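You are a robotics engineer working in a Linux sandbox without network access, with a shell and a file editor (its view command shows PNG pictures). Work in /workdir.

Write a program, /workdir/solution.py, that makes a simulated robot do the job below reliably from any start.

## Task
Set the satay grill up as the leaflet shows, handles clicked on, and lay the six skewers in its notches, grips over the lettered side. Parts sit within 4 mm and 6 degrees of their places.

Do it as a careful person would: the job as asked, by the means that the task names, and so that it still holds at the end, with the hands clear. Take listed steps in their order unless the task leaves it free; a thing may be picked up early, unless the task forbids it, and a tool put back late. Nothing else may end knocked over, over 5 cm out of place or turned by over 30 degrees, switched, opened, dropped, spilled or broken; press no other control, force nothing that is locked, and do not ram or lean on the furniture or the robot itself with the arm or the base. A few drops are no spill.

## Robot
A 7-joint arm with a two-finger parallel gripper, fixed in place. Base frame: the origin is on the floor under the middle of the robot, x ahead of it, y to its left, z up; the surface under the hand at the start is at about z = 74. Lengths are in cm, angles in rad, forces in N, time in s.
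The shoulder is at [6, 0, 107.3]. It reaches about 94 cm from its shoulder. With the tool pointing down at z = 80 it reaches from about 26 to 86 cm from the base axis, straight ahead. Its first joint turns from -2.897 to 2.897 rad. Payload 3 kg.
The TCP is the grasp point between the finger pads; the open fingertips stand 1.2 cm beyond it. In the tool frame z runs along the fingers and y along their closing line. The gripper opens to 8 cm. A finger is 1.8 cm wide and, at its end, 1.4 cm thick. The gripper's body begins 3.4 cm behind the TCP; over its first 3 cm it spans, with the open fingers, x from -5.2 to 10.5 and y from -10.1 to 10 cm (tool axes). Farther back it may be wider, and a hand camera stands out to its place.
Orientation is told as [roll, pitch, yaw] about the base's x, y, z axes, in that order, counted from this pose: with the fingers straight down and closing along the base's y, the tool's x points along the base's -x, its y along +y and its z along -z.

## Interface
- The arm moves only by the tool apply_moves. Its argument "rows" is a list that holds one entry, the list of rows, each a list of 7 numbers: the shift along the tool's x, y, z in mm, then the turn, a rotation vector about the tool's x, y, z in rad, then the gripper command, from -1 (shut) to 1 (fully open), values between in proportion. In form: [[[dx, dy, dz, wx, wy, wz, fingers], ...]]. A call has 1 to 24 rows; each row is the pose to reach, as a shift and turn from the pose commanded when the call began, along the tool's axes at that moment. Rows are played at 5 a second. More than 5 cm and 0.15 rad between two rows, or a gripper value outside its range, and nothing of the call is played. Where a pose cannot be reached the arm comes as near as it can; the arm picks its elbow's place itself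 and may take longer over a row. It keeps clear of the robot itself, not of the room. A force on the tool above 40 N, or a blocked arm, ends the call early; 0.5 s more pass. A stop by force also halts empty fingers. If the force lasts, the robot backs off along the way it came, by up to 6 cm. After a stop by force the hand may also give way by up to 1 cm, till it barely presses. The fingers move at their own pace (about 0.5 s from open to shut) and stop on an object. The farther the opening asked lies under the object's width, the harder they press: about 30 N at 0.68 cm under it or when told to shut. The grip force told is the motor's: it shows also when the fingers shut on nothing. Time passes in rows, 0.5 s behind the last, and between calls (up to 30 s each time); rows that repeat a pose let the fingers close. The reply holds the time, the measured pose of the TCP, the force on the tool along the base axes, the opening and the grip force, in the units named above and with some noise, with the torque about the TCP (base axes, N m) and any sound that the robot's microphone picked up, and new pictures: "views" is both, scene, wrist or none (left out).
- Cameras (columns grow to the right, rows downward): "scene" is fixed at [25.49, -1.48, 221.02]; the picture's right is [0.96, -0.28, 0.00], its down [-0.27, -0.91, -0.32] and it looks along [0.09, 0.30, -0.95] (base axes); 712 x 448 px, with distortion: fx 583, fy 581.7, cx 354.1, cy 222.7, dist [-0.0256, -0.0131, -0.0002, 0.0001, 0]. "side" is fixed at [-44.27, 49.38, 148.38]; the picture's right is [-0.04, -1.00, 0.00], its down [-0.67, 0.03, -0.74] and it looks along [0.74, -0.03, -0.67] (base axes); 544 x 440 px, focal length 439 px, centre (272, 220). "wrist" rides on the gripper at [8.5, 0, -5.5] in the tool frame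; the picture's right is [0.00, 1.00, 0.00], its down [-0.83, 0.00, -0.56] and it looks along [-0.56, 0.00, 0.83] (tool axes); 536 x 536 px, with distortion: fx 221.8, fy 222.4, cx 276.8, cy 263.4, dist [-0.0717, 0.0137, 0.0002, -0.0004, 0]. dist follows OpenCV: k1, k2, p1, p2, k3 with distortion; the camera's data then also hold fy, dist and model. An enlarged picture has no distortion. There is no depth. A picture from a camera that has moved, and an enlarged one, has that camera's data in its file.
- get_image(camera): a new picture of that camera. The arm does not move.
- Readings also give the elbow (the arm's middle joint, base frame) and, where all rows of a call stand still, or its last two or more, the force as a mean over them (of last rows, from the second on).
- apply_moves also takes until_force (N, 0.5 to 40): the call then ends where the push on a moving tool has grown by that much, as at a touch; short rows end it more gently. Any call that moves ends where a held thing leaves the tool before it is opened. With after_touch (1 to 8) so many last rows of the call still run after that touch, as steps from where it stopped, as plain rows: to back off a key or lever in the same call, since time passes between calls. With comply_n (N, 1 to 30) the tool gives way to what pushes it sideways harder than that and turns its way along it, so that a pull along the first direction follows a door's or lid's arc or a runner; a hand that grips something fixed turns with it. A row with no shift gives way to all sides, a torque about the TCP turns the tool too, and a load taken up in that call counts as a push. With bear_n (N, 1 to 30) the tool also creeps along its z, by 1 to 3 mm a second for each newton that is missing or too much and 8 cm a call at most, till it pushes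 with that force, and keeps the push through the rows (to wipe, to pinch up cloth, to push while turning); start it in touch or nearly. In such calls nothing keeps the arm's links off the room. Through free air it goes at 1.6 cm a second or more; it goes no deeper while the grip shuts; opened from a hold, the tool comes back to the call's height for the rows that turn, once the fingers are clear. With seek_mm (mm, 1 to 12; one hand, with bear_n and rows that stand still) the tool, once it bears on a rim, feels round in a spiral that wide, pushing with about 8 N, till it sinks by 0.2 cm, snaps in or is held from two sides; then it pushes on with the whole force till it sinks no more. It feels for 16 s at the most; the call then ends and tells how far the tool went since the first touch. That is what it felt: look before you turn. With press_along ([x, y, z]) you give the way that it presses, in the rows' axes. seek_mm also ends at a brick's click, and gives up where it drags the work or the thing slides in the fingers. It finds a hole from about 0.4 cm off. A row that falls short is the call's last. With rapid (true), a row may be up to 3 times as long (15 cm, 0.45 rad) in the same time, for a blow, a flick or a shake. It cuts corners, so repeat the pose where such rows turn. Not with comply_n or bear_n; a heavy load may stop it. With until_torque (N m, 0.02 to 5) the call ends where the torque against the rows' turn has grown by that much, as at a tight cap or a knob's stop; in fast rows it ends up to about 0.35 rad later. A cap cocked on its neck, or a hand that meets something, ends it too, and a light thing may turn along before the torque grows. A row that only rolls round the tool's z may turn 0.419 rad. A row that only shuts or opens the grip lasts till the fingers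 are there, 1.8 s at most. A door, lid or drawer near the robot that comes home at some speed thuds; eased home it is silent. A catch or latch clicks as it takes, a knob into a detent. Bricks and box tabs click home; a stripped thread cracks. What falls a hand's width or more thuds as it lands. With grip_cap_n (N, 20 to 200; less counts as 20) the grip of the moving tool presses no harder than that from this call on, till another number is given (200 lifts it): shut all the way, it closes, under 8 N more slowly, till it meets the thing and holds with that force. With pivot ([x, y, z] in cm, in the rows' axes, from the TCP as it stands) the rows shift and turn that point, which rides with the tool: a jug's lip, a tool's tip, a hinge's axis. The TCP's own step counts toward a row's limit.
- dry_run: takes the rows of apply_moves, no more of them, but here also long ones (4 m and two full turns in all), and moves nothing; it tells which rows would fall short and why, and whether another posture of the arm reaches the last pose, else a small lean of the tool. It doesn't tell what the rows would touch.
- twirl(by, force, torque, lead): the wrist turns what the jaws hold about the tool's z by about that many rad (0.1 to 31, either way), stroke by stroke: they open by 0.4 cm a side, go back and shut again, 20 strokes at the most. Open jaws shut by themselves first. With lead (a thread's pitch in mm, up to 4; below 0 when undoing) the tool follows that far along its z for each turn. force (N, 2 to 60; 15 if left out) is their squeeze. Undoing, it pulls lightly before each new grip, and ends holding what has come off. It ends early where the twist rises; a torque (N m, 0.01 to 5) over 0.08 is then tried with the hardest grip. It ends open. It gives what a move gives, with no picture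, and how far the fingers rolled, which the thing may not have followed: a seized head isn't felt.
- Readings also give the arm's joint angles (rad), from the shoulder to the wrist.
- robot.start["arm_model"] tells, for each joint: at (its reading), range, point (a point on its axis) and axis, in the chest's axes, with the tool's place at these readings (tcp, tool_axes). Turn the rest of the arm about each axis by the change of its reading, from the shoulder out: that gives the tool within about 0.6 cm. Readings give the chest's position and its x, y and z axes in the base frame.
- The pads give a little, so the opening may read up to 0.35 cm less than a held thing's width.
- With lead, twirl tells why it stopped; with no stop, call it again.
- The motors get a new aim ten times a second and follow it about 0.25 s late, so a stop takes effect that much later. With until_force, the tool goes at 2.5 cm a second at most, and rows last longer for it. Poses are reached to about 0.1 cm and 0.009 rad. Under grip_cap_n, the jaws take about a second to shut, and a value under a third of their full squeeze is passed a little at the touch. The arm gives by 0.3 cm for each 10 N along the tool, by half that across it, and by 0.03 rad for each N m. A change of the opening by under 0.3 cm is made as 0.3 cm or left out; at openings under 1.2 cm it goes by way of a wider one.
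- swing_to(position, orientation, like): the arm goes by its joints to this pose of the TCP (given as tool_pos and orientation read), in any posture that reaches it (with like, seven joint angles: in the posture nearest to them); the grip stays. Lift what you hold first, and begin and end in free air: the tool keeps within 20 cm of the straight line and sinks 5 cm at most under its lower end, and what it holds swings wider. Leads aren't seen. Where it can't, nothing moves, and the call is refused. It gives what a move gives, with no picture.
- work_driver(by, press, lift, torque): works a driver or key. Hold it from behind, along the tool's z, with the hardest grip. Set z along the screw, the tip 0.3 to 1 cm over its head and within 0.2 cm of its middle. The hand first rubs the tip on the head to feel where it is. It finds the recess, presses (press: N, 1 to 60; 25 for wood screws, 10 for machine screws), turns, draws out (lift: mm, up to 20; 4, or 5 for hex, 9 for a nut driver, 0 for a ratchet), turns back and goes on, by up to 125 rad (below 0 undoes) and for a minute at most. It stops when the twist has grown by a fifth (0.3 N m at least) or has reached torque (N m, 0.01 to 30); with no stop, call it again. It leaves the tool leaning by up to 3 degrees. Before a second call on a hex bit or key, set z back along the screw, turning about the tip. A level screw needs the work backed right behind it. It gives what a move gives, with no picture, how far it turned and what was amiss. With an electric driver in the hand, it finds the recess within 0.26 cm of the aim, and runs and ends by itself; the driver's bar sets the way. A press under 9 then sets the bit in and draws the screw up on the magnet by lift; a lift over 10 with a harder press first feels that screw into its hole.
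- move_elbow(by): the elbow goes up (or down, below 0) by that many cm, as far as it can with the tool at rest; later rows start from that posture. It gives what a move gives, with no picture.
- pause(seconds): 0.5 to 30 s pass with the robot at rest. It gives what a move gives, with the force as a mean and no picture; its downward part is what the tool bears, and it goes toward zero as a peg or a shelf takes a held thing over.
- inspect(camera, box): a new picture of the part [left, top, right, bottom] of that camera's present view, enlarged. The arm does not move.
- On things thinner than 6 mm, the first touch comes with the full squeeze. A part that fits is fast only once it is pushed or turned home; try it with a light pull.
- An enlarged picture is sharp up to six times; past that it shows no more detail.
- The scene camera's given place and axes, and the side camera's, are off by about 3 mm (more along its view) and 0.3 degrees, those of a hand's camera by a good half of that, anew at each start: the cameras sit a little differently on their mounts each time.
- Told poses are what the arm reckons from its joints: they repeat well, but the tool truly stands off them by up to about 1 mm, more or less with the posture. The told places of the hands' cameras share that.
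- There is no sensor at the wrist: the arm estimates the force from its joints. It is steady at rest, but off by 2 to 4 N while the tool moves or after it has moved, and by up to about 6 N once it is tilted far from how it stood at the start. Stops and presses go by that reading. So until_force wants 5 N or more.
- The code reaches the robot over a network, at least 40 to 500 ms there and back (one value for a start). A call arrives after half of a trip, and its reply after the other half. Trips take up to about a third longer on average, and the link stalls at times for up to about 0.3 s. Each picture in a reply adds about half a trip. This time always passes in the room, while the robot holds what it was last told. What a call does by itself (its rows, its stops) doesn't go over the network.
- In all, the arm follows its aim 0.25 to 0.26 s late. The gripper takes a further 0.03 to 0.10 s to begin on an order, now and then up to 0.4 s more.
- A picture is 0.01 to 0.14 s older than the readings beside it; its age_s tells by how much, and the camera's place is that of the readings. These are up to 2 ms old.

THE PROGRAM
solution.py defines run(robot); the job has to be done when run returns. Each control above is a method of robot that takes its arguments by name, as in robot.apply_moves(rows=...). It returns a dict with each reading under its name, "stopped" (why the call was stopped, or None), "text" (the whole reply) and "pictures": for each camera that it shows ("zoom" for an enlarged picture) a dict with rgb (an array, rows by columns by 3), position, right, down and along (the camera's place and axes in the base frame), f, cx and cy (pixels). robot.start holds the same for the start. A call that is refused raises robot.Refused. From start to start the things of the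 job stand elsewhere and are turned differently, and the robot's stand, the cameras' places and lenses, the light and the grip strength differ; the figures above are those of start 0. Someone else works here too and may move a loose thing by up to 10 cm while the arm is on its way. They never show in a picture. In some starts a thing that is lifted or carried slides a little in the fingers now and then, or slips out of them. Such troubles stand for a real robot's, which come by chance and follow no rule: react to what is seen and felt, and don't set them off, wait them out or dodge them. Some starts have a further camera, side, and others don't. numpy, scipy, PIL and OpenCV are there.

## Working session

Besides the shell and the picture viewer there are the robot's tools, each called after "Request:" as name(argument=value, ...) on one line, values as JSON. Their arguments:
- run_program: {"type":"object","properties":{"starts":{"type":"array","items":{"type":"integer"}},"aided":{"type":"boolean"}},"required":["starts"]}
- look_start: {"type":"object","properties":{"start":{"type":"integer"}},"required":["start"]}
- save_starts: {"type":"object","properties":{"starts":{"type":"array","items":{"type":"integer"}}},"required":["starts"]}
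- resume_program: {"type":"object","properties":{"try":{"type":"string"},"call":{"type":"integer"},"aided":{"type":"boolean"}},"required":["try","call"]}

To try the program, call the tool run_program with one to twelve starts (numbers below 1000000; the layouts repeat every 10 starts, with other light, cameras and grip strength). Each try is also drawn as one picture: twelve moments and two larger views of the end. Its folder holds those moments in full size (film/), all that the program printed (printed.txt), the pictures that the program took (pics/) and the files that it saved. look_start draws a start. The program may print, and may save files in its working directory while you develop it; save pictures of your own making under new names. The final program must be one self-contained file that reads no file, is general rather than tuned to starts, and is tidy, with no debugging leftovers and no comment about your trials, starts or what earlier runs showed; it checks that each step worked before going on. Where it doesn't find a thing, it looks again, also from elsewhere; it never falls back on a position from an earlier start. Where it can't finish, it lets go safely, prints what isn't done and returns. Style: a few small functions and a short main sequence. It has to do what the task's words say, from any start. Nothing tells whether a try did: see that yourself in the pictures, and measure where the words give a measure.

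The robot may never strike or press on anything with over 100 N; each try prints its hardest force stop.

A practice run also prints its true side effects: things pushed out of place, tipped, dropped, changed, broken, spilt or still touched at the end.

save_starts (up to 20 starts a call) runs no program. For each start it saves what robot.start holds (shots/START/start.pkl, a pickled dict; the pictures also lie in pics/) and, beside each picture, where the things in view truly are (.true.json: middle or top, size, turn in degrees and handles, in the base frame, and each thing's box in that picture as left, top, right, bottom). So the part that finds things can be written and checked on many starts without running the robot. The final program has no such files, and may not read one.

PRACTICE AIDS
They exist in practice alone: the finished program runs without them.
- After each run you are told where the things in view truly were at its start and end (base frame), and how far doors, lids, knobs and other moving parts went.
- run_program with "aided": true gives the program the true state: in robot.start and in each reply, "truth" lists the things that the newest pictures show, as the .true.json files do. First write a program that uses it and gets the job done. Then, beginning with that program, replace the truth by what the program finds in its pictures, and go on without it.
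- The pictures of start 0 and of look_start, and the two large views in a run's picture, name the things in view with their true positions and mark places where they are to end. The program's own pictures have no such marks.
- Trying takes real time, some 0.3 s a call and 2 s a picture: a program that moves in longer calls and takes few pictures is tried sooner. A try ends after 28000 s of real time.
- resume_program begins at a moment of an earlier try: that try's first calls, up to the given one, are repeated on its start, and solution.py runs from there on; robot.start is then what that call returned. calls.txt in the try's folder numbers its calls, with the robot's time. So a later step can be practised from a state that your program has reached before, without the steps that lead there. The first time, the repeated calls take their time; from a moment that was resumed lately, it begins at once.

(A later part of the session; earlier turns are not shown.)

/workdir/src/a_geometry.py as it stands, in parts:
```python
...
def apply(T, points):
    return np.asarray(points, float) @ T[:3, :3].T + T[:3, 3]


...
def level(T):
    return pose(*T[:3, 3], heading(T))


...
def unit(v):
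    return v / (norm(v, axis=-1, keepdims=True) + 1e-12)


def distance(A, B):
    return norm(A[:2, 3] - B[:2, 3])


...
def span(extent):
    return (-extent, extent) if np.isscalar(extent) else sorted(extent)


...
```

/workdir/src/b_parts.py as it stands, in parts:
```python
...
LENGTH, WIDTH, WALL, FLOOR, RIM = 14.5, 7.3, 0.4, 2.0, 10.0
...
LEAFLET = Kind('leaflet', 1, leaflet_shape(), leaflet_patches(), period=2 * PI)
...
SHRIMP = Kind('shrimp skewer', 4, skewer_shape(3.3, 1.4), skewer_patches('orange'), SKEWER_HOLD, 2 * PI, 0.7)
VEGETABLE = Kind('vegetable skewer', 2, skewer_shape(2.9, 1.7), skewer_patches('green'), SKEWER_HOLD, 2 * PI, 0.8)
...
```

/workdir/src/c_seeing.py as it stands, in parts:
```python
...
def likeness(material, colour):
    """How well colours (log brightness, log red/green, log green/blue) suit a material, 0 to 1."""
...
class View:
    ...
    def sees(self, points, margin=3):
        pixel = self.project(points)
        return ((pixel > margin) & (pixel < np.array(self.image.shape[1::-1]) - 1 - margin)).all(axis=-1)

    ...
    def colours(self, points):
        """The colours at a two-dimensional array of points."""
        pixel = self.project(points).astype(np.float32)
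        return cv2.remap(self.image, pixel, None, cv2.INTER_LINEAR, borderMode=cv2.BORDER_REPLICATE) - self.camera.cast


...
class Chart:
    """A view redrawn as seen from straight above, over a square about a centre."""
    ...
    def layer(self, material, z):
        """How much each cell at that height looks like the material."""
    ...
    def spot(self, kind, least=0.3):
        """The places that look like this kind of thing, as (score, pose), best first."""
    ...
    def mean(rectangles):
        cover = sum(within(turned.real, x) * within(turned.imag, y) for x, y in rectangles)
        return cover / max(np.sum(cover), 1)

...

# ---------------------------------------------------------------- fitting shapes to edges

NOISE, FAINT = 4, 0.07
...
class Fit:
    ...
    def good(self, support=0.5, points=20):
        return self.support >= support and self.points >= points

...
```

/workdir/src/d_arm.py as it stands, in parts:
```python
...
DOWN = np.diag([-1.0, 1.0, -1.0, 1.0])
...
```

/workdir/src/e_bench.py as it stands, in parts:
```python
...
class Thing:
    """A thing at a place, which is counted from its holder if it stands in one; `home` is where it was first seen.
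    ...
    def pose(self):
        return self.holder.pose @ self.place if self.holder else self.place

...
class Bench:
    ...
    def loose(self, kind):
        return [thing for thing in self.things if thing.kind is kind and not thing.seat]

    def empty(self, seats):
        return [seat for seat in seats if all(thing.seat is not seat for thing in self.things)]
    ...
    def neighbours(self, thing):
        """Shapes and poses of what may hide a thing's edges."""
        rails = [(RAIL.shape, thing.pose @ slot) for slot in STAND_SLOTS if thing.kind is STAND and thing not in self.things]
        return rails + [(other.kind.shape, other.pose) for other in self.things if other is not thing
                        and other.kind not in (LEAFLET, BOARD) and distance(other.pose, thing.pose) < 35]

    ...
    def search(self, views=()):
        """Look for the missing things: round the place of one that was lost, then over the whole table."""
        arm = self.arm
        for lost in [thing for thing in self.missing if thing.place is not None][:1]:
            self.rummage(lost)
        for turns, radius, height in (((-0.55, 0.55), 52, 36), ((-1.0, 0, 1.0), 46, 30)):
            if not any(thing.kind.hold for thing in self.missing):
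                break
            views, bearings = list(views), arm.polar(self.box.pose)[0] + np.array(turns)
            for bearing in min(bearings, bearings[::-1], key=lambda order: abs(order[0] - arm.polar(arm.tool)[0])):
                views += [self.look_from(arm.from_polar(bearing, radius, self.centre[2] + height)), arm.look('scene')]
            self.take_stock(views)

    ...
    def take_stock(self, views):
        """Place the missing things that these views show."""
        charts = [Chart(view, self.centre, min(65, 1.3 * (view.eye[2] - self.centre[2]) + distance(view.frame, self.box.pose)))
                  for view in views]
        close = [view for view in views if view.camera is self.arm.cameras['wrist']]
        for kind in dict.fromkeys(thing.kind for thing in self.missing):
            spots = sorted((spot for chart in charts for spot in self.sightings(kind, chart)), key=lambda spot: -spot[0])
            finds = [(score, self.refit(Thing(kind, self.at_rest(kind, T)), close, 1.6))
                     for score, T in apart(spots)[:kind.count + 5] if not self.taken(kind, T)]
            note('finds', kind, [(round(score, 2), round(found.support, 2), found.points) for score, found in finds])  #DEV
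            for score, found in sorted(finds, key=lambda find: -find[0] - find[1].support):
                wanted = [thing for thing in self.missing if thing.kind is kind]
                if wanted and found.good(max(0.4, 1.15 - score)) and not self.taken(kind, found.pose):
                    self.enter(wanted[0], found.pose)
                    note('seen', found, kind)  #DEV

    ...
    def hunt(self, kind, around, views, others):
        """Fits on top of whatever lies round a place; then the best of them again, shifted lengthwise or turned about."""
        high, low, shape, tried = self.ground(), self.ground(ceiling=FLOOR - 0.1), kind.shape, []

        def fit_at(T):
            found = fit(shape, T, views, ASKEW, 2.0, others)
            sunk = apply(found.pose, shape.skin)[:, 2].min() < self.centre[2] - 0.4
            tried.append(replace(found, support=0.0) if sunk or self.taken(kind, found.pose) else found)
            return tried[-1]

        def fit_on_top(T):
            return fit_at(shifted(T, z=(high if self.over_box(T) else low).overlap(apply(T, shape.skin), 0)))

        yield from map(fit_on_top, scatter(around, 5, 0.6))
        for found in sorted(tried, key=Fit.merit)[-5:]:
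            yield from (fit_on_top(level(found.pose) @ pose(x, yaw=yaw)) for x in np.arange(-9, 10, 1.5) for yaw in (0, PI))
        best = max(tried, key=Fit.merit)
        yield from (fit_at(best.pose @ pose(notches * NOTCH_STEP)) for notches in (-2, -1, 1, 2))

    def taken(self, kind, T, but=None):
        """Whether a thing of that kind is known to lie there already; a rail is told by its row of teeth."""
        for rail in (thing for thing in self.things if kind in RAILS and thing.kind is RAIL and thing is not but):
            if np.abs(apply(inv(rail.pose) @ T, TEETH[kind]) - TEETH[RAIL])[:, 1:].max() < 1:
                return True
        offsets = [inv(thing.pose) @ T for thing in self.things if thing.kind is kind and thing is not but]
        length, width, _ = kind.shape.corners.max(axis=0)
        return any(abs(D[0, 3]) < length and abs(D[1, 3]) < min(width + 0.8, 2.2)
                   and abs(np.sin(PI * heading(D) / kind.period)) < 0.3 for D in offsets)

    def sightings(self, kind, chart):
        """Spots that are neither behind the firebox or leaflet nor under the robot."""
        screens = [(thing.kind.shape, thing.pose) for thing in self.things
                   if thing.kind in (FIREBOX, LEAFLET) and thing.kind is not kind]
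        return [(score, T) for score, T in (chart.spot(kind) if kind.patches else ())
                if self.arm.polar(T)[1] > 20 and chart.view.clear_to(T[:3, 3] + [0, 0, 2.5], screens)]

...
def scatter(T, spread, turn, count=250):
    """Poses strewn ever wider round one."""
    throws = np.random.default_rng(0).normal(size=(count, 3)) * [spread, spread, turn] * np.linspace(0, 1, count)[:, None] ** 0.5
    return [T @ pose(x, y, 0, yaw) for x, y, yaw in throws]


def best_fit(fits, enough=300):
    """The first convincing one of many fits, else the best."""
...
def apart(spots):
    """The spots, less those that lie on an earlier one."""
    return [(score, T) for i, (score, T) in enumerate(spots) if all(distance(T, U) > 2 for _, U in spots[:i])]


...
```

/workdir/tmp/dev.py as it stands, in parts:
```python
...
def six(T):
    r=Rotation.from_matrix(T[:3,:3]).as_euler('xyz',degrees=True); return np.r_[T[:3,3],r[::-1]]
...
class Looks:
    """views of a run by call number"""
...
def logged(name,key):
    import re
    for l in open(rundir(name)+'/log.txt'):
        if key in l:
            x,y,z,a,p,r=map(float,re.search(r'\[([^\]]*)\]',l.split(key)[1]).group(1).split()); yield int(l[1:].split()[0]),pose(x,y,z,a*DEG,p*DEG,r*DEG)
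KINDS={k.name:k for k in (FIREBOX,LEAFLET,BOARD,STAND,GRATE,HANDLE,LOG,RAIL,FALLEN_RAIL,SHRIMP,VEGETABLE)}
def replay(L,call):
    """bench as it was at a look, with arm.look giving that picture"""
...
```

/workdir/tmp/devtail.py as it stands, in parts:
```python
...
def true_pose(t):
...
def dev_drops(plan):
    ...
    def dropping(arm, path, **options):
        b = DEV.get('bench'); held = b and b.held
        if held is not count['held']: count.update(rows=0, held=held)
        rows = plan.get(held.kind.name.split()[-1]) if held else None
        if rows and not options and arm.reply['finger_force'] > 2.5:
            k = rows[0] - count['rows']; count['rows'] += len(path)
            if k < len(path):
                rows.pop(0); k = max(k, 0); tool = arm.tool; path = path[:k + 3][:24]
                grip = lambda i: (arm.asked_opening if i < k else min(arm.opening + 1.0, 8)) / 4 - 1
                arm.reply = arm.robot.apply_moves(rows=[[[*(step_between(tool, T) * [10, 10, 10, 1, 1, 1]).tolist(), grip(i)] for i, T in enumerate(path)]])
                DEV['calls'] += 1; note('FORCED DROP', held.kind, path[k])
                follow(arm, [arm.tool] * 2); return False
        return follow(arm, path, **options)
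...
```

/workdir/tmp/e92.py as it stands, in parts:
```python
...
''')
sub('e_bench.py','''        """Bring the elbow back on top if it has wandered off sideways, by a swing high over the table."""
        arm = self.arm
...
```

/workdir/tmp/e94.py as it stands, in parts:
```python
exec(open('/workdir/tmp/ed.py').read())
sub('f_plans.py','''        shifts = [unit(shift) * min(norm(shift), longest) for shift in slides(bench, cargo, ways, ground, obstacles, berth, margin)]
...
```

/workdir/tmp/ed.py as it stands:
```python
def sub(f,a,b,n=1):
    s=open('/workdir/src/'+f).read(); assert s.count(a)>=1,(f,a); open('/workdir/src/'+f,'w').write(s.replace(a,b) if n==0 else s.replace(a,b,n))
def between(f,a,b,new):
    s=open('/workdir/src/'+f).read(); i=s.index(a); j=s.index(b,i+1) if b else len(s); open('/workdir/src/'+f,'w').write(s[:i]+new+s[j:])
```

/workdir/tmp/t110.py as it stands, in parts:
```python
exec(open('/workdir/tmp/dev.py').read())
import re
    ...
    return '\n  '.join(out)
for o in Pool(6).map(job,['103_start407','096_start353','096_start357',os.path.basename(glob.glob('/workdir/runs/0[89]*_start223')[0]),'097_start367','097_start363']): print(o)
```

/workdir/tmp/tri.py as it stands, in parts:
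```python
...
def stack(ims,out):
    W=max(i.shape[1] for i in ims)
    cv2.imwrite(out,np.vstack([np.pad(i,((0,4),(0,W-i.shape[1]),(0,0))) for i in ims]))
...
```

```bash
cd /workdir; cat > tmp/e95.py <<'EOF'
exec(open('/workdir/tmp/ed.py').read())
sub('c_seeing.py','''# ---------------------------------------------------------------- fitting shapes to edges
''','''def crossings(charts, material, count):
    """The points above the table that look most like a material in all the views."""
    heights = np.arange(0.5, 17, 0.7)
    agreement = [np.prod([np.maximum(chart.layer(material, z)[::2, ::2], 0.3) for chart in charts], axis=0) for z in heights]
    points = charts[0].grid[::2, ::2] + heights[:, None, None, None] * [0, 0, 1]
    return points.reshape(-1, 3)[np.argsort(agreement, axis=None)[-count:]]


def spot_leaning(kind, centre, views):
    """Spots for a skewer at any height and slope, best first: lines from a point of its grip to one of its last morsel."""
    charts = [Chart(view, centre, 24) for view in views]
    grips, morsels = crossings(charts, 'brown', 600), crossings(charts, kind.patches[-1].material, 1000)
    i, j = np.nonzero(np.abs(norm(morsels - grips[:, None], axis=2) - 15.35) < 0.3)
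    grips, along = grips[i[:30000]], unit(morsels[j] - grips[i])[:30000]
    axes = np.stack([along, unit(np.cross([0, 0, 1], along))], axis=1)

    def share(material, rectangles):
        marks = [[x + 11.6, np.mean(span(y))] for xs, y in rectangles for x in np.linspace(*span(xs), 5)[1:-1]]
        points = grips[:, None] + np.array(marks) @ axes
        return np.mean([likeness(material, view.colours(points)) * view.sees(points) for view in views], axis=(0, 2))

    scores = np.prod([np.maximum(share(patch.material, patch.inside) - (patch.outside and share(patch.material, patch.outside) or 0), 0.03)
                      for patch in kind.patches], axis=0) if len(i) else []
    return []


# ---------------------------------------------------------------- fitting shapes to edges
''')
s=open('/workdir/src/c_seeing.py').read()
a=s.index("    def share(material, rectangles):"); b=s.index("# ---------------------------------------------------------------- fitting shapes to edges")
s=s[:a]+'''    def share(material, rectangles):
        marks = [[x + 11.6, np.mean(span(y))] for xs, y in rectangles for x in np.linspace(*span(xs), 5)[1:-1]]
        if not marks or not len(grips):
            return np.zeros(len(grips))
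        points = grips[:, None] + marks @ axes
        return np.mean([likeness(material, view.colours(points)) * view.sees(points) for view in views], axis=(0, 2))

    scores = np.prod([np.maximum(share(patch.material, patch.inside) - share(patch.material, patch.outside), 0.03)
                      for patch in kind.patches], axis=0)
    return [(scores[k], pose(*grips[k] + 11.6 * along[k], np.arctan2(*along[k, 1::-1]), -np.arcsin(along[k, 2])))
            for k in np.argsort(-scores)[:300]]


'''+s[b:]
open('/workdir/src/c_seeing.py','w').write(s)
sub('e_bench.py','''        yield from map(fit_on_top, scatter(around, 5, 0.6))
''','''        if kind.rest:
            spots = apart(spot_leaning(kind, [*around[:2, 3], self.centre[2]], views))
            yield from map(fit_at, [T for _, T in spots if not self.taken(kind, T)][:12])
        yield from map(fit_on_top, scatter(around, 5, 0.6))
''')
sub('e_bench.py','''        """Fits on top of whatever lies round a place; then the best of them again, shifted lengthwise or turned about."""
''','''        """Fits on top of whatever lies round a place; then the best of them again, shifted lengthwise or turned about.

        A skewer is first looked for by its colours, as it may lean on something.
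        """
''')
sub('e_bench.py','''        """Whether a thing of that kind is known to lie there already; a rail is told by its row of teeth."""
''','''        """Whether a thing of that shape is known to lie there already; a rail is told by its row of teeth."""
''')
sub('e_bench.py','''for thing in self.things if thing.kind is kind and thing is not but]
        length''','''for thing in self.things
                   if thing is not but and (thing.kind is kind or {thing.kind, kind} == {SHRIMP, VEGETABLE})]
        length''')
sub('e_bench.py','''found.good(max(0.4, 1.15 - score))''','''found.good(max(0.4, 1.15 - score), 90)''')
sub('e_bench.py','''            if not any(thing.kind.hold for thing in self.missing):
''','''            if not any(views or thing.kind.hold for thing in self.missing):
''')
sub('e_bench.py','''        """Spots that are neither behind the firebox or leaflet nor under the robot."""
''','''        """Spots that are neither behind the firebox or leaflet nor under the robot; the leaflet faces both."""
''')
sub('e_bench.py','''        return [(score, T) for score, T in (chart.spot(kind) if kind.patches else ())
                if self''','''        spots = chart.spot(kind, 0.2 if kind is LEAFLET else 0.3) if kind.patches else []
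        if kind is LEAFLET:
            spots = [(score, T) for score, T in spots if apply(inv(T), self.centre)[1] < -WIDTH
                     and unit(apply(inv(T), self.arm.shoulder)[:2])[1] < -0.5]
        return [(score, T) for score, T in spots
                if self''')
sub('e_bench.py','apart(spots)[:kind.count + 5]','apart(spots)[:20 if kind is LEAFLET else kind.count + 5]')
EOF
python tmp/e95.py; grep -n -A3 "^def unit" src/a_geometry.py
cat > tmp/t111.py <<'EOF'
exec(open('/workdir/tmp/dev.py').read())
import re
from multiprocessing import Pool
note=lambda *a:None
def job(a):
    run,call,name=a; L=Looks(run); calls=[c for c in L.calls if c<=call and L.rows[L.calls.index(c)][1]=='wrist'][-3:]; b,v=replay(L,calls[-1]); V=[L[c] for c in calls]
    kind=KINDS[name]; held=[r for r in L.rows if r[0]<calls[0]]
    drop=[T for c,T in logged(run,'FORCED DROP '+name) if c<call][-1]; around=level(drop@DOWN@pose(11))
    A=[level(drop@DOWN@pose(s*11)) for s in (1,-1)]
    tr=[(true_pose(t),t['tilt']) for c in calls for t in L.truths.get(c,[]) if 'skewer' in t['name']]
    lost=[(T,tl) for (k,T),tl in tr if k is kind and all(distance(T,t.pose)>5 or t.kind is not kind for t in b.things)]
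    if not lost: return f'{run} {call} none'
    T0,tl=lost[0]; around=min(A,key=lambda T:distance(T,T0)); t=time.time()
    sp=[(s,T) for s,T in apart(spot_leaning(kind,[*around[:2,3],b.centre[2]],V)) if not b.taken(kind,T)]; t1=time.time()-t
    f=best_fit(b.hunt(kind,around,V,b.neighbours(Thing(kind,around))))
    return f'{run} {call} true {six(T0)[:4]} tilt {tl} | {len(sp)} spots {[(round(float(s),2),round(distance(T,T0),1)) for s,T in sp[:3]]} {t1:.0f}s | fit {six(f.pose).round(1)} s={f.support:.2f} n={f.points} {time.time()-t:.0f}s'
J=[]
for d in sorted(glob.glob('/workdir/runs/103_*')):
    ls=open(d+'/log.txt').read().split('\n')
    for i,l in enumerate(ls):
        if 'FORCED DROP' in l and 'skewer' in l:
            c=[int(m[1:].split()[0]) for m in ls[i:] if 'finds' in m][0]; J.append((os.path.basename(d),c,' '.join(l.split()[4:6])))
for o in Pool(8).imap(job,J): print(' '.join(o.split()).replace('103_start',''))
EOF
python tmp/t111.py 2>&1 | tail -22
```

```text
75:def unit(v):
76-    return v / (norm(v, axis=-1, keepdims=True) + 1e-12)
77-
78-
400 476 true [44.9 40.93 86.5 68. ] tilt 0 | 7 spots [(0.35, np.float64(1.4)), (0.29, np.float64(18.6)), (0.24, np.float64(19.7))] 3s | fit [44.9 40.8 86.6 68.6 0.1 2.4] s=0.86 n=251 7s
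400 594 true [50.6 32.55 84.8 78. ] tilt 26 | 11 spots [(0.44, np.float64(0.9)), (0.25, np.float64(9.3)), (0.24, np.float64(13.8))] 5s | fit [ 50.7 32.3 85.5 72. -17.2 16.8] s=0.90 n=283 12s
401 392 true [48.26 41.84 85. 43. ] tilt 0 | 10 spots [(0.41, np.float64(1.2)), (0.37, np.float64(1.4)), (0.25, np.float64(17.6))] 5s | fit [48.3 41.8 85.2 43.2 -0.1 6.9] s=0.90 n=261 10s
401 487 true [ 72.53 7.71 75.5 131. ] tilt 0 | 1 spots [(0.73, np.float64(0.5))] 6s | fit [ 72.6 7.6 75.6 130.9 -0.3 -4.2] s=0.95 n=283 12s
403 398 true [52.88 5.89 84.7 52. ] tilt 8 | 8 spots [(0.46, np.float64(1.5)), (0.16, np.float64(8.0)), (0.16, np.float64(4.6))] 2s | fit [53. 5.8 85.1 51.2 -6.6 4.3] s=0.86 n=226 14s
403 482 true [ 58.38 8.76 86.6 -18. ] tilt 1 | 3 spots [(0.43, np.float64(0.8)), (0.13, np.float64(7.4)), (0.11, np.float64(11.0))] 5s | fit [ 58.4 8.7 86.9 -17.7 -0.8 7.1] s=0.85 n=228 73s
404 373 true [ 78.8 9.95 76.3 -78. ] tilt 166 | 2 spots [(0.21, np.float64(4.8)), (0.1, np.float64(1.1))] 4s | fit [ 77.8 14.5 76. 103.2 8.6 5.8] s=0.87 n=230 9s
404 485 true [ 80.82 7.21 75.6 138. ] tilt 0 | 3 spots [(0.4, np.float64(0.8)), (0.07, np.float64(11.9)), (0.06, np.float64(14.7))] 3s | fit [ 80.8 7.1 75.9 137.9 -0.7 6.5] s=0.93 n=151 12s
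405 370 true [ 66.98 32.93 80.8 -81. ] tilt 92 | 6 spots [(0.49, np.float64(3.6)), (0.1, np.float64(9.7)), (0.08, np.float64(12.7))] 4s | fit [68.4 35.8 79.5 14. 34.5 0.4] s=0.85 n=193 8s
405 696 none
406 361 none
408 452 true [63.64 10.27 86.5 32. ] tilt 0 | 9 spots [(0.4, np.float64(0.6)), (0.19, np.float64(9.6)), (0.15, np.float64(11.7))] 2s | fit [63.7 10.2 86.6 31.9 -0.2 6.5] s=0.83 n=251 74s
408 614 none
409 364 true [ 56.7 25.76 75.6 151. ] tilt 0 | 1 spots [(0.75, np.float64(0.5))] 2s | fit [ 56.8 25.7 75.8 151.1 -0.2 13.1] s=0.94 n=263 5s
409 488 true [ 48.02 27.09 75.5 173. ] tilt 5 | 6 spots [(0.6, np.float64(1.0)), (0.25, np.float64(9.4)), (0.21, np.float64(22.6))] 2s | fit [ 48. 27. 75.5 173.3 3.8 10.6] s=0.96 n=283 4s
```

```bash
cd /workdir; ls; ls src old tmp | head -150; diff solution.py old/final_v4.py && echo same; cat tmp/final.sh; cat tmp/e95.py
```

```text
old
pics
runs
shots
solution.py
src
start0
tmp
old:
final_v1.py
final_v2.py
final_v3.py
final_v4.py
src_v1
src_v10
src_v11
src_v12
src_v13
src_v14
src_v2
src_v3
src_v4
src_v5
src_v6
src_v7
src_v8
src_v9

src:
a_geometry.py
b_parts.py
c_seeing.py
d_arm.py
e_bench.py
f_plans.py
g_job.py

tmp:
a.png
b.png
build.sh
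c.png
chain.py
dev.py
devtail.py
e1.py
e10.py
e11.py
e2.py
e3.py
e4.py
e5.py
e6.py
e7.py
e8.py
e80.py
e81.py
e82.py
e83.py
e84.py
e85.py
e86.py
e87.py
e88.py
e89.py
e9.py
e90.py
e91.py
e92.py
e93.py
e94.py
e95.py
ed.py
elbow.py
endstats.py
exp1.py
exp2.py
exp3.py
exp4.py
exp5.py
exp6.py
f_keep.py
final.sh
inhand.py
last.py
last.sh
lg.sh
lib0.py
logs.py
m1.png
m2.png
mk.py
mkresume.py
mont.py
moved.py
o0.txt
o1
o1.txt
o2
o2.txt
o_340.txt
o_341.txt
o_343.txt
o_344.txt
p_4.png
p_above.png
p_leaf.png
pics.py
plan20.png
plan21.png
plan22.png
plan23.png
plan24.png
plan25.png
plan26.png
plan27.png
plan28.png
plan29.png
plan_view.py
raw.py
rev.py
rt.py
score.py
stats.py
sum.sh
t1.py
t10.py
t100.py
t11.py
t110.py
t111.py
t12.py
t13.py
t14.py
t15.py
t16.py
t17.py
t18.py
t2.py
t20.py
t21.py
t22.py
t23.py
t24.py
t25.py
t26.py
t27.py
t28.py
t29.py
t3.py
t30.py
t31.py
t32.py
t33.py
t34.py
t35.py
t36.py
t4.py
same
cd /workdir && cat src/[a-y]_*.py | grep -v '#DEV$' > solution.py && python -c "import ast;ast.parse(open('solution.py').read())" && ! grep -n -E "DEV|note\b|note_|dev_|six\(|open\(" solution.py
exec(open('/workdir/tmp/ed.py').read())
sub('c_seeing.py','''# ---------------------------------------------------------------- fitting shapes to edges
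''','''def crossings(charts, material, count):
    """The points above the table that look most like a material in all the views."""
    heights = np.arange(0.5, 17, 0.7)
    agreement = [np.prod([np.maximum(chart.layer(material, z)[::2, ::2], 0.3) for chart in charts], axis=0) for z in heights]
    points = charts[0].grid[::2, ::2] + heights[:, None, None, None] * [0, 0, 1]
    return points.reshape(-1, 3)[np.argsort(agreement, axis=None)[-count:]]


def spot_leaning(kind, centre, views):
    """Spots for a skewer at any height and slope, best first: lines from a point of its grip to one of its last morsel."""
    charts = [Chart(view, centre, 24) for view in views]
    grips, morsels = crossings(charts, 'brown', 600), crossings(charts, kind.patches[-1].material, 1000)
    i, j = np.nonzero(np.abs(norm(morsels - grips[:, None], axis=2) - 15.35) < 0.3)
    grips, along = grips[i[:30000]], unit(morsels[j] - grips[i])[:30000]
    axes = np.stack([along, unit(np.cross([0, 0, 1], along))], axis=1)

    def share(material, rectangles):
        marks = [[x + 11.6, np.mean(span(y))] for xs, y in rectangles for x in np.linspace(*span(xs), 5)[1:-1]]
        points = grips[:, None] + np.array(marks) @ axes
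        return np.mean([likeness(material, view.colours(points)) * view.sees(points) for view in views], axis=(0, 2))

    scores = np.prod([np.maximum(share(patch.material, patch.inside) - (patch.outside and share(patch.material, patch.outside) or 0), 0.03)
                      for patch in kind.patches], axis=0) if len(i) else []
    return []


# ---------------------------------------------------------------- fitting shapes to edges
''')
s=open('/workdir/src/c_seeing.py').read()
a=s.index("    def share(material, rectangles):"); b=s.index("# ---------------------------------------------------------------- fitting shapes to edges")
s=s[:a]+'''    def share(material, rectangles):
        marks = [[x + 11.6, np.mean(span(y))] for xs, y in rectangles for x in np.linspace(*span(xs), 5)[1:-1]]
        if not marks or not len(grips):
            return np.zeros(len(grips))
        points = grips[:, None] + marks @ axes
        return np.mean([likeness(material, view.colours(points)) * view.sees(points) for view in views], axis=(0, 2))

    scores = np.prod([np.maximum(share(patch.material, patch.inside) - share(patch.material, patch.outside), 0.03)
                      for patch in kind.patches], axis=0)
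    return [(scores[k], pose(*grips[k] + 11.6 * along[k], np.arctan2(*along[k, 1::-1]), -np.arcsin(along[k, 2])))
            for k in np.argsort(-scores)[:300]]


'''+s[b:]
open('/workdir/src/c_seeing.py','w').write(s)
sub('e_bench.py','''        yield from map(fit_on_top, scatter(around, 5, 0.6))
''','''        if kind.rest:
            spots = apart(spot_leaning(kind, [*around[:2, 3], self.centre[2]], views))
            yield from map(fit_at, [T for _, T in spots if not self.taken(kind, T)][:12])
        yield from map(fit_on_top, scatter(around, 5, 0.6))
''')
sub('e_bench.py','''        """Fits on top of whatever lies round a place; then the best of them again, shifted lengthwise or turned about."""
''','''        """Fits on top of whatever lies round a place; then the best of them again, shifted lengthwise or turned about.

        A skewer is first looked for by its colours, as it may lean on something.
        """
''')
sub('e_bench.py','''        """Whether a thing of that kind is known to lie there already; a rail is told by its row of teeth."""
''','''        """Whether a thing of that shape is known to lie there already; a rail is told by its row of teeth."""
''')
sub('e_bench.py','''for thing in self.things if thing.kind is kind and thing is not but]
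        length''','''for thing in self.things
                   if thing is not but and (thing.kind is kind or {thing.kind, kind} == {SHRIMP, VEGETABLE})]
        length''')
sub('e_bench.py','''found.good(max(0.4, 1.15 - score))''','''found.good(max(0.4, 1.15 - score), 90)''')
sub('e_bench.py','''            if not any(thing.kind.hold for thing in self.missing):
''','''            if not any(views or thing.kind.hold for thing in self.missing):
''')
sub('e_bench.py','''        """Spots that are neither behind the firebox or leaflet nor under the robot."""
''','''        """Spots that are neither behind the firebox or leaflet nor under the robot; the leaflet faces both."""
''')
sub('e_bench.py','''        return [(score, T) for score, T in (chart.spot(kind) if kind.patches else ())
                if self''','''        spots = chart.spot(kind, 0.2 if kind is LEAFLET else 0.3) if kind.patches else []
        if kind is LEAFLET:
            spots = [(score, T) for score, T in spots if apply(inv(T), self.centre)[1] < -WIDTH
                     and unit(apply(inv(T), self.arm.shoulder)[:2])[1] < -0.5]
        return [(score, T) for score, T in spots
                if self''')
sub('e_bench.py','apart(spots)[:kind.count + 5]','apart(spots)[:20 if kind is LEAFLET else kind.count + 5]')
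```

```bash
cd /workdir; cat tmp/t110.py; echo ------; cat tmp/dev.py; echo -----; cat tmp/t111.py
```

```text
exec(open('/workdir/tmp/dev.py').read())
import re
from multiprocessing import Pool
def job(run):
    L=Looks(run); s=int(run.split('start')[1])
    ref=[r for r in glob.glob(f'/workdir/runs/09[4-7]_start3?{s%10}') if 'seen' in ''.join(l for l in open(r+'/log.txt') if 'leaflet' in l)][0]
    TL=[T for l in open(ref+'/log.txt') if 'seen' in l and 'leaflet' in l for x,y,z,a,p,r in [map(float,re.search(r'seen \[([^\]]*)\]',l).group(1).split())] for T in [pose(x,y,z,a*DEG)]][0]
    n=int([l for l in open(L.dir+'/log.txt') if 'finds leaflet' in l][0][1:].split()[0])
    calls=[c for c in L.calls if c<=n][2:]; b,v=replay(L,calls[-1]); out=[run,str(six(inv(b.box.pose)@TL))]
    V=[L[c] for c in calls]
    for c,view in zip(calls,V):
        ch=Chart(view,b.centre,min(65,1.3*(view.eye[2]-b.centre[2])+distance(view.frame,b.box.pose)))
        sp=ch.spot(LEAFLET,0.1); near=[(i,round(float(s),2)) for i,(s,T) in enumerate(sp) if distance(T,TL)<3 and abs(wrap(heading(T)-heading(TL)))<0.2]
        out.append(f'{c}{view.name[0]} top {sp[0][0] if sp else 0:.2f} true {near[:1]} clear {view.clear_to(TL[:3,3]+[0,0,2.5],[(FIREBOX.shape,b.box.pose)])}')
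    f=b.refit(Thing(LEAFLET,TL),[v for v in V if v.name=='wrist'],1.6); out.append(f'fit {f.support:.2f} {f.points}')
    return '\n  '.join(out)
for o in Pool(6).map(job,['103_start407','096_start353','096_start357',os.path.basename(glob.glob('/workdir/runs/0[89]*_start223')[0]),'097_start367','097_start363']): print(o)
------
import sys,json,pickle,glob,time
for _f in sorted(glob.glob('/workdir/src/[a-y]_*.py')): exec(compile(open(_f).read(),_f,'exec'))
np.set_printoptions(precision=2,suppress=True,linewidth=170)
def toolpose(pos,ori):
    T=np.eye(4); T[:3,:3]=Rotation.from_euler('xyz',ori).as_matrix()@np.diag([-1.,1,-1]); T[:3,3]=pos; return T
def oldview(run,name,cam,opening=8.0):
    d=pickle.load(open(f'/workdir/runs/{run}/{name}.pkl','rb'))
    return View(d['pic'],cam,[(hand_shape(opening),toolpose(d['tool_pos'],d['orientation']))])
def six(T):
    r=Rotation.from_matrix(T[:3,:3]).as_euler('xyz',degrees=True); return np.r_[T[:3,3],r[::-1]]
def draw(view,items,scale=1,others=(),gamma=0.7):
    im=(255*(view.picture['rgb'][:,:,::-1]/255.)**gamma).astype(np.uint8)
    im=cv2.resize(im,None,fx=scale,fy=scale,interpolation=cv2.INTER_CUBIC)
    for shape,T in items:
        P,_,_,_=shape.outline(T,view.eye,[*view.hidden,*others])
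        for u,v in (view.project(P)+0.5)*scale-0.5:
            if u>-100: cv2.circle(im,(int(round(u*16)),int(round(v*16))),14,(0,0,255),-1,cv2.LINE_AA,4)
    return im
def sheet(ims,cols,out='/workdir/tmp/a.png'):
    H=max(i.shape[0] for i in ims); W=max(i.shape[1] for i in ims); rows=(len(ims)+cols-1)//cols
    M=np.zeros((rows*H,cols*W,3),np.uint8)
    for k,i in enumerate(ims): M[k//cols*H:k//cols*H+i.shape[0],k%cols*W:k%cols*W+i.shape[1]]=i
    cv2.imwrite(out,M)
def residuals(shape,T,V,reach=0.3,sym=(1,1,0),least=12,others=()):
    R={}
    for v in V:
        lever,off,st,px=edge_candidates(v,shape,T,reach,others)
        if not len(px): continue
        P,al,out,m=shape.outline(T,v.eye,[*v.hidden,*others]); s=v.sees(P,6); P=apply(inv(T),P[s]); out=out[s]@T[:3,:3]; al=al[s]@T[:3,:3]
        b=(st*np.exp(-0.5*(off/(0.8*reach))**2)).argmax(1); r=off[np.arange(len(b)),b]; ok=st[np.arange(len(b)),b]>0.3
        core=shape.samples[np.argmin(norm(P[:,None]-shape.samples[None,:,:3],axis=2),axis=1),:3]
        for p,o,a,x in zip(core[ok],out[ok],al[ok],r[ok]):
            k=np.abs(a).argmax(); sg=np.where(np.array(sym)>0,np.sign(p),1)
            if abs(a[k])<0.99: continue
            key=('xyz'[k],)+tuple(np.round(np.delete(p*sg,k),2).tolist())
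            R.setdefault(key,[]).append(np.r_[np.delete(o*sg,k),x])
    for k,v in sorted(R.items()):
        v=np.array(v)
        if len(v)>least: print('   ',k,len(v),'move',np.linalg.solve(v[:,:2].T@v[:,:2]+0.3*np.eye(2),v[:,:2].T@v[:,2]),'n',v[:,:2].mean(0),'r',v[:,2].mean().round(3))
def vortho(view,T,u,v,w,ur,vr,s=40,gamma=0.6):
    us=np.arange(ur[0],ur[1],1/s); vs=np.arange(vr[1],vr[0],-1/s); X=np.zeros((len(vs),len(us),3))+w
    X[...,u]=us[None]; X[...,v]=vs[:,None]
    im=cv2.remap(view.picture['rgb'][:,:,::-1].copy(),view.project(apply(T,X)).astype(np.float32),None,cv2.INTER_CUBIC)
    im=(255*(im/255.)**gamma).astype(np.uint8)
    for a in range(int(np.ceil(ur[0])),int(ur[1])+1):
        if s<20 and a%5: continue
        for b in range(int(np.ceil(vr[0])),int(vr[1])+1):
          if s>=20 or b%5==0: cv2.drawMarker(im,(int(round((a-ur[0])*s)),int(round((vr[1]-b)*s))),(0,0,255),cv2.MARKER_CROSS,5)
        cv2.putText(im,str(a),(int((a-ur[0])*s)-6,12),0,0.4,(0,255,255),1)
    for b in range(int(np.ceil(vr[0])),int(vr[1])+1): cv2.putText(im,str(b),(0,int((vr[1]-b)*s)+4),0,0.4,(0,255,255),1)
    return im
def shot(s,c):
    d=pickle.load(open(f'/workdir/shots/{s}/start.pkl','rb'))
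    return View(d['pictures'][c],Camera(),[(hand_shape(8.0),toolpose(d['tool_pos'],d['orientation']))])
def truth(s):
    T={}
    for c in ('scene','wrist','side'):
        for t in json.load(open(f'/workdir/shots/{s}/pics/000_{c}.true.json'))['things']: T[(t['name'],tuple(t['centre']))]=t
    return list(T.values())
def true_poses(tr):
    out=[]
    for t in tr:
        n=t['name']; x,y,z=t['centre']; a=t['yaw']*DEG
        if 'firebox' in n: out.append((FIREBOX,pose(x,y,74,a)))
        elif 'grate' in n: out.append((GRATE,pose(x,y,z-2.25,a+PI/2)))
        elif 'log' in n: out.append((LOG,pose(x,y,z-1.7,a+PI/2)))
        elif 'handle' in n: out.append((HANDLE,pose(x,y,z-1.2,a+PI/2)))
        elif 'rail' in n: out.append((RAIL,pose(x,y,z-1.8,a)))
        elif 'skewer' in n: out.append((SHRIMP if 'shrimp' in n else VEGETABLE,pose(x,y,z,a+PI/2)@pose(2.4)))
    r=[T for k,T in out if k is RAIL]
    if len(r)==2: out.append((STAND,pose(*(r[0][:2,3]+r[1][:2,3])/2,74,heading(r[0]))))
    return out
exec(open('/workdir/tmp/devtail.py').read()); DEV['offline']=True
import os
def rundir(name): return sorted(glob.glob(f'/workdir/runs/{name}' if '_' in str(name) else f'/workdir/runs/*_start{name}'))[-1]
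def load_pic(f):
    d=json.load(open(f[:-4]+'.json')); d['rgb']=cv2.imread(f)[:,:,::-1].copy(); return d
class Looks:
    """views of a run by call number"""
    def __init__(s,name):
        s.dir=rundir(name); s.rows=[json.loads(l) for l in open(s.dir+'/looks.txt')]
        s.files=sorted((f for f in glob.glob(s.dir+'/pics/*.png') if not os.path.basename(f).startswith('000') and 'side' not in f),key=lambda f:int(os.path.basename(f).split('_')[0]))
        if not glob.glob(s.dir+'/pics/000*'): s.files=[f for f in s.files if os.path.basename(f).split('_')[0]!=os.path.basename(s.files[0]).split('_')[0]]
        s.truths=dict(json.loads(l) for l in open(s.dir+'/truths.txt')) if os.path.exists(s.dir+'/truths.txt') else {}
        s.cams={'wrist':Camera(),'scene':Camera()}; s.calls=[r[0] for r in s.rows]
        for r in s.rows: s.cams[r[1]].mount=np.array(r[5])
        for c in s.calls[:12]: s[c]
        if os.path.exists(s.dir+'/truth.json'): DEV['truth']=json.load(open(s.dir+'/truth.json'))
    def __getitem__(s,call):
        i=s.calls.index(call); r=s.rows[i]
        v=View(load_pic(s.files[i]),s.cams[r[1]],[(hand_shape(round(r[2],1)),np.array(r[3]))]); v.name=r[1]; v.tool=np.array(r[3]); v.opening=r[2]; return v
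class FakeRobot:
    start=pickle.load(open('/workdir/shots/0/start.pkl','rb'))
def fake_bench(B):
    b=Bench(FakeRobot); b.missing=[]; b.box=Thing(FIREBOX,B); b.things=[b.box]; b.centre=B[:3,3].copy(); return b
def logged(name,key):
    import re
    for l in open(rundir(name)+'/log.txt'):
        if key in l:
            x,y,z,a,p,r=map(float,re.search(r'\[([^\]]*)\]',l.split(key)[1]).group(1).split()); yield int(l[1:].split()[0]),pose(x,y,z,a*DEG,p*DEG,r*DEG)
KINDS={k.name:k for k in (FIREBOX,LEAFLET,BOARD,STAND,GRATE,HANDLE,LOG,RAIL,FALLEN_RAIL,SHRIMP,VEGETABLE)}
def replay(L,call):
    """bench as it was at a look, with arm.look giving that picture"""
    r=L.rows[L.calls.index(call)]; st=r[6]; b=Bench(FakeRobot); v=L[call]
    b.things=[Thing(KINDS[n],np.array(P)) for n,P,h in st['things']]
    for t,(n,P,h) in zip(b.things,st['things']): t.holder=None if h is None else b.things[h]
    b.box=b.things[0]; b.centre=np.array(st['centre']); b.arm.cameras=L.cams
    if st['held'] is not None: b.held=b.things[st['held']]; b.grip=np.array(st['grip'])
    T=v.tool; b.arm.reply=dict(tool_pos=T[:3,3],orientation=Rotation.from_matrix((T@DOWN)[:3,:3]).as_euler('xyz'),opening=v.opening)
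    b.arm.look=lambda name='wrist': v
    b.table=[c[:2] for t in b.things for c in apply(t.pose,t.kind.shape.solids[0].corners)]
    DEV['truth']=L.truths.get(call,DEV['truth']); DEV['calls']=call
    return b,v
def drawfit(view,shape,T,others=(),gamma=0.6,scale=1):
    im=draw(view,[],scale=scale,gamma=gamma)
    P,_,_,_=shape.outline(T,view.eye,[*view.hidden,*others]); P=P[view.sees(P,6)]
    lever,off,st,px=edge_candidates(view,shape,T,0.15,others)
    s=ramp((st*(np.abs(off)<(1.2*px+0.04)[:,None])).max(axis=1),0.15,0.45)
    for (u,v),k in zip((view.project(P)+0.5)*scale-0.5,s): cv2.circle(im,(int(round(u*16)),int(round(v*16))),20,(0,int(255*k),int(255*(1-k))),-1,cv2.LINE_AA,4)
    return im
-----
exec(open('/workdir/tmp/dev.py').read())
import re
from multiprocessing import Pool
note=lambda *a:None
def job(a):
    run,call,name=a; L=Looks(run); calls=[c for c in L.calls if c<=call and L.rows[L.calls.index(c)][1]=='wrist'][-3:]; b,v=replay(L,calls[-1]); V=[L[c] for c in calls]
    kind=KINDS[name]; held=[r for r in L.rows if r[0]<calls[0]]
    drop=[T for c,T in logged(run,'FORCED DROP '+name) if c<call][-1]; around=level(drop@DOWN@pose(11))
    A=[level(drop@DOWN@pose(s*11)) for s in (1,-1)]
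    tr=[(true_pose(t),t['tilt']) for c in calls for t in L.truths.get(c,[]) if 'skewer' in t['name']]
    lost=[(T,tl) for (k,T),tl in tr if k is kind and all(distance(T,t.pose)>5 or t.kind is not kind for t in b.things)]
    if not lost: return f'{run} {call} none'
    T0,tl=lost[0]; around=min(A,key=lambda T:distance(T,T0)); t=time.time()
    sp=[(s,T) for s,T in apart(spot_leaning(kind,[*around[:2,3],b.centre[2]],V)) if not b.taken(kind,T)]; t1=time.time()-t
    f=best_fit(b.hunt(kind,around,V,b.neighbours(Thing(kind,around))))
    return f'{run} {call} true {six(T0)[:4]} tilt {tl} | {len(sp)} spots {[(round(float(s),2),round(distance(T,T0),1)) for s,T in sp[:3]]} {t1:.0f}s | fit {six(f.pose).round(1)} s={f.support:.2f} n={f.points} {time.time()-t:.0f}s'
J=[]
for d in sorted(glob.glob('/workdir/runs/103_*')):
    ls=open(d+'/log.txt').read().split('\n')
    for i,l in enumerate(ls):
        if 'FORCED DROP' in l and 'skewer' in l:
            c=[int(m[1:].split()[0]) for m in ls[i:] if 'finds' in m][0]; J.append((os.path.basename(d),c,' '.join(l.split()[4:6])))
for o in Pool(8).imap(job,J): print(' '.join(o.split()).replace('103_start',''))
```

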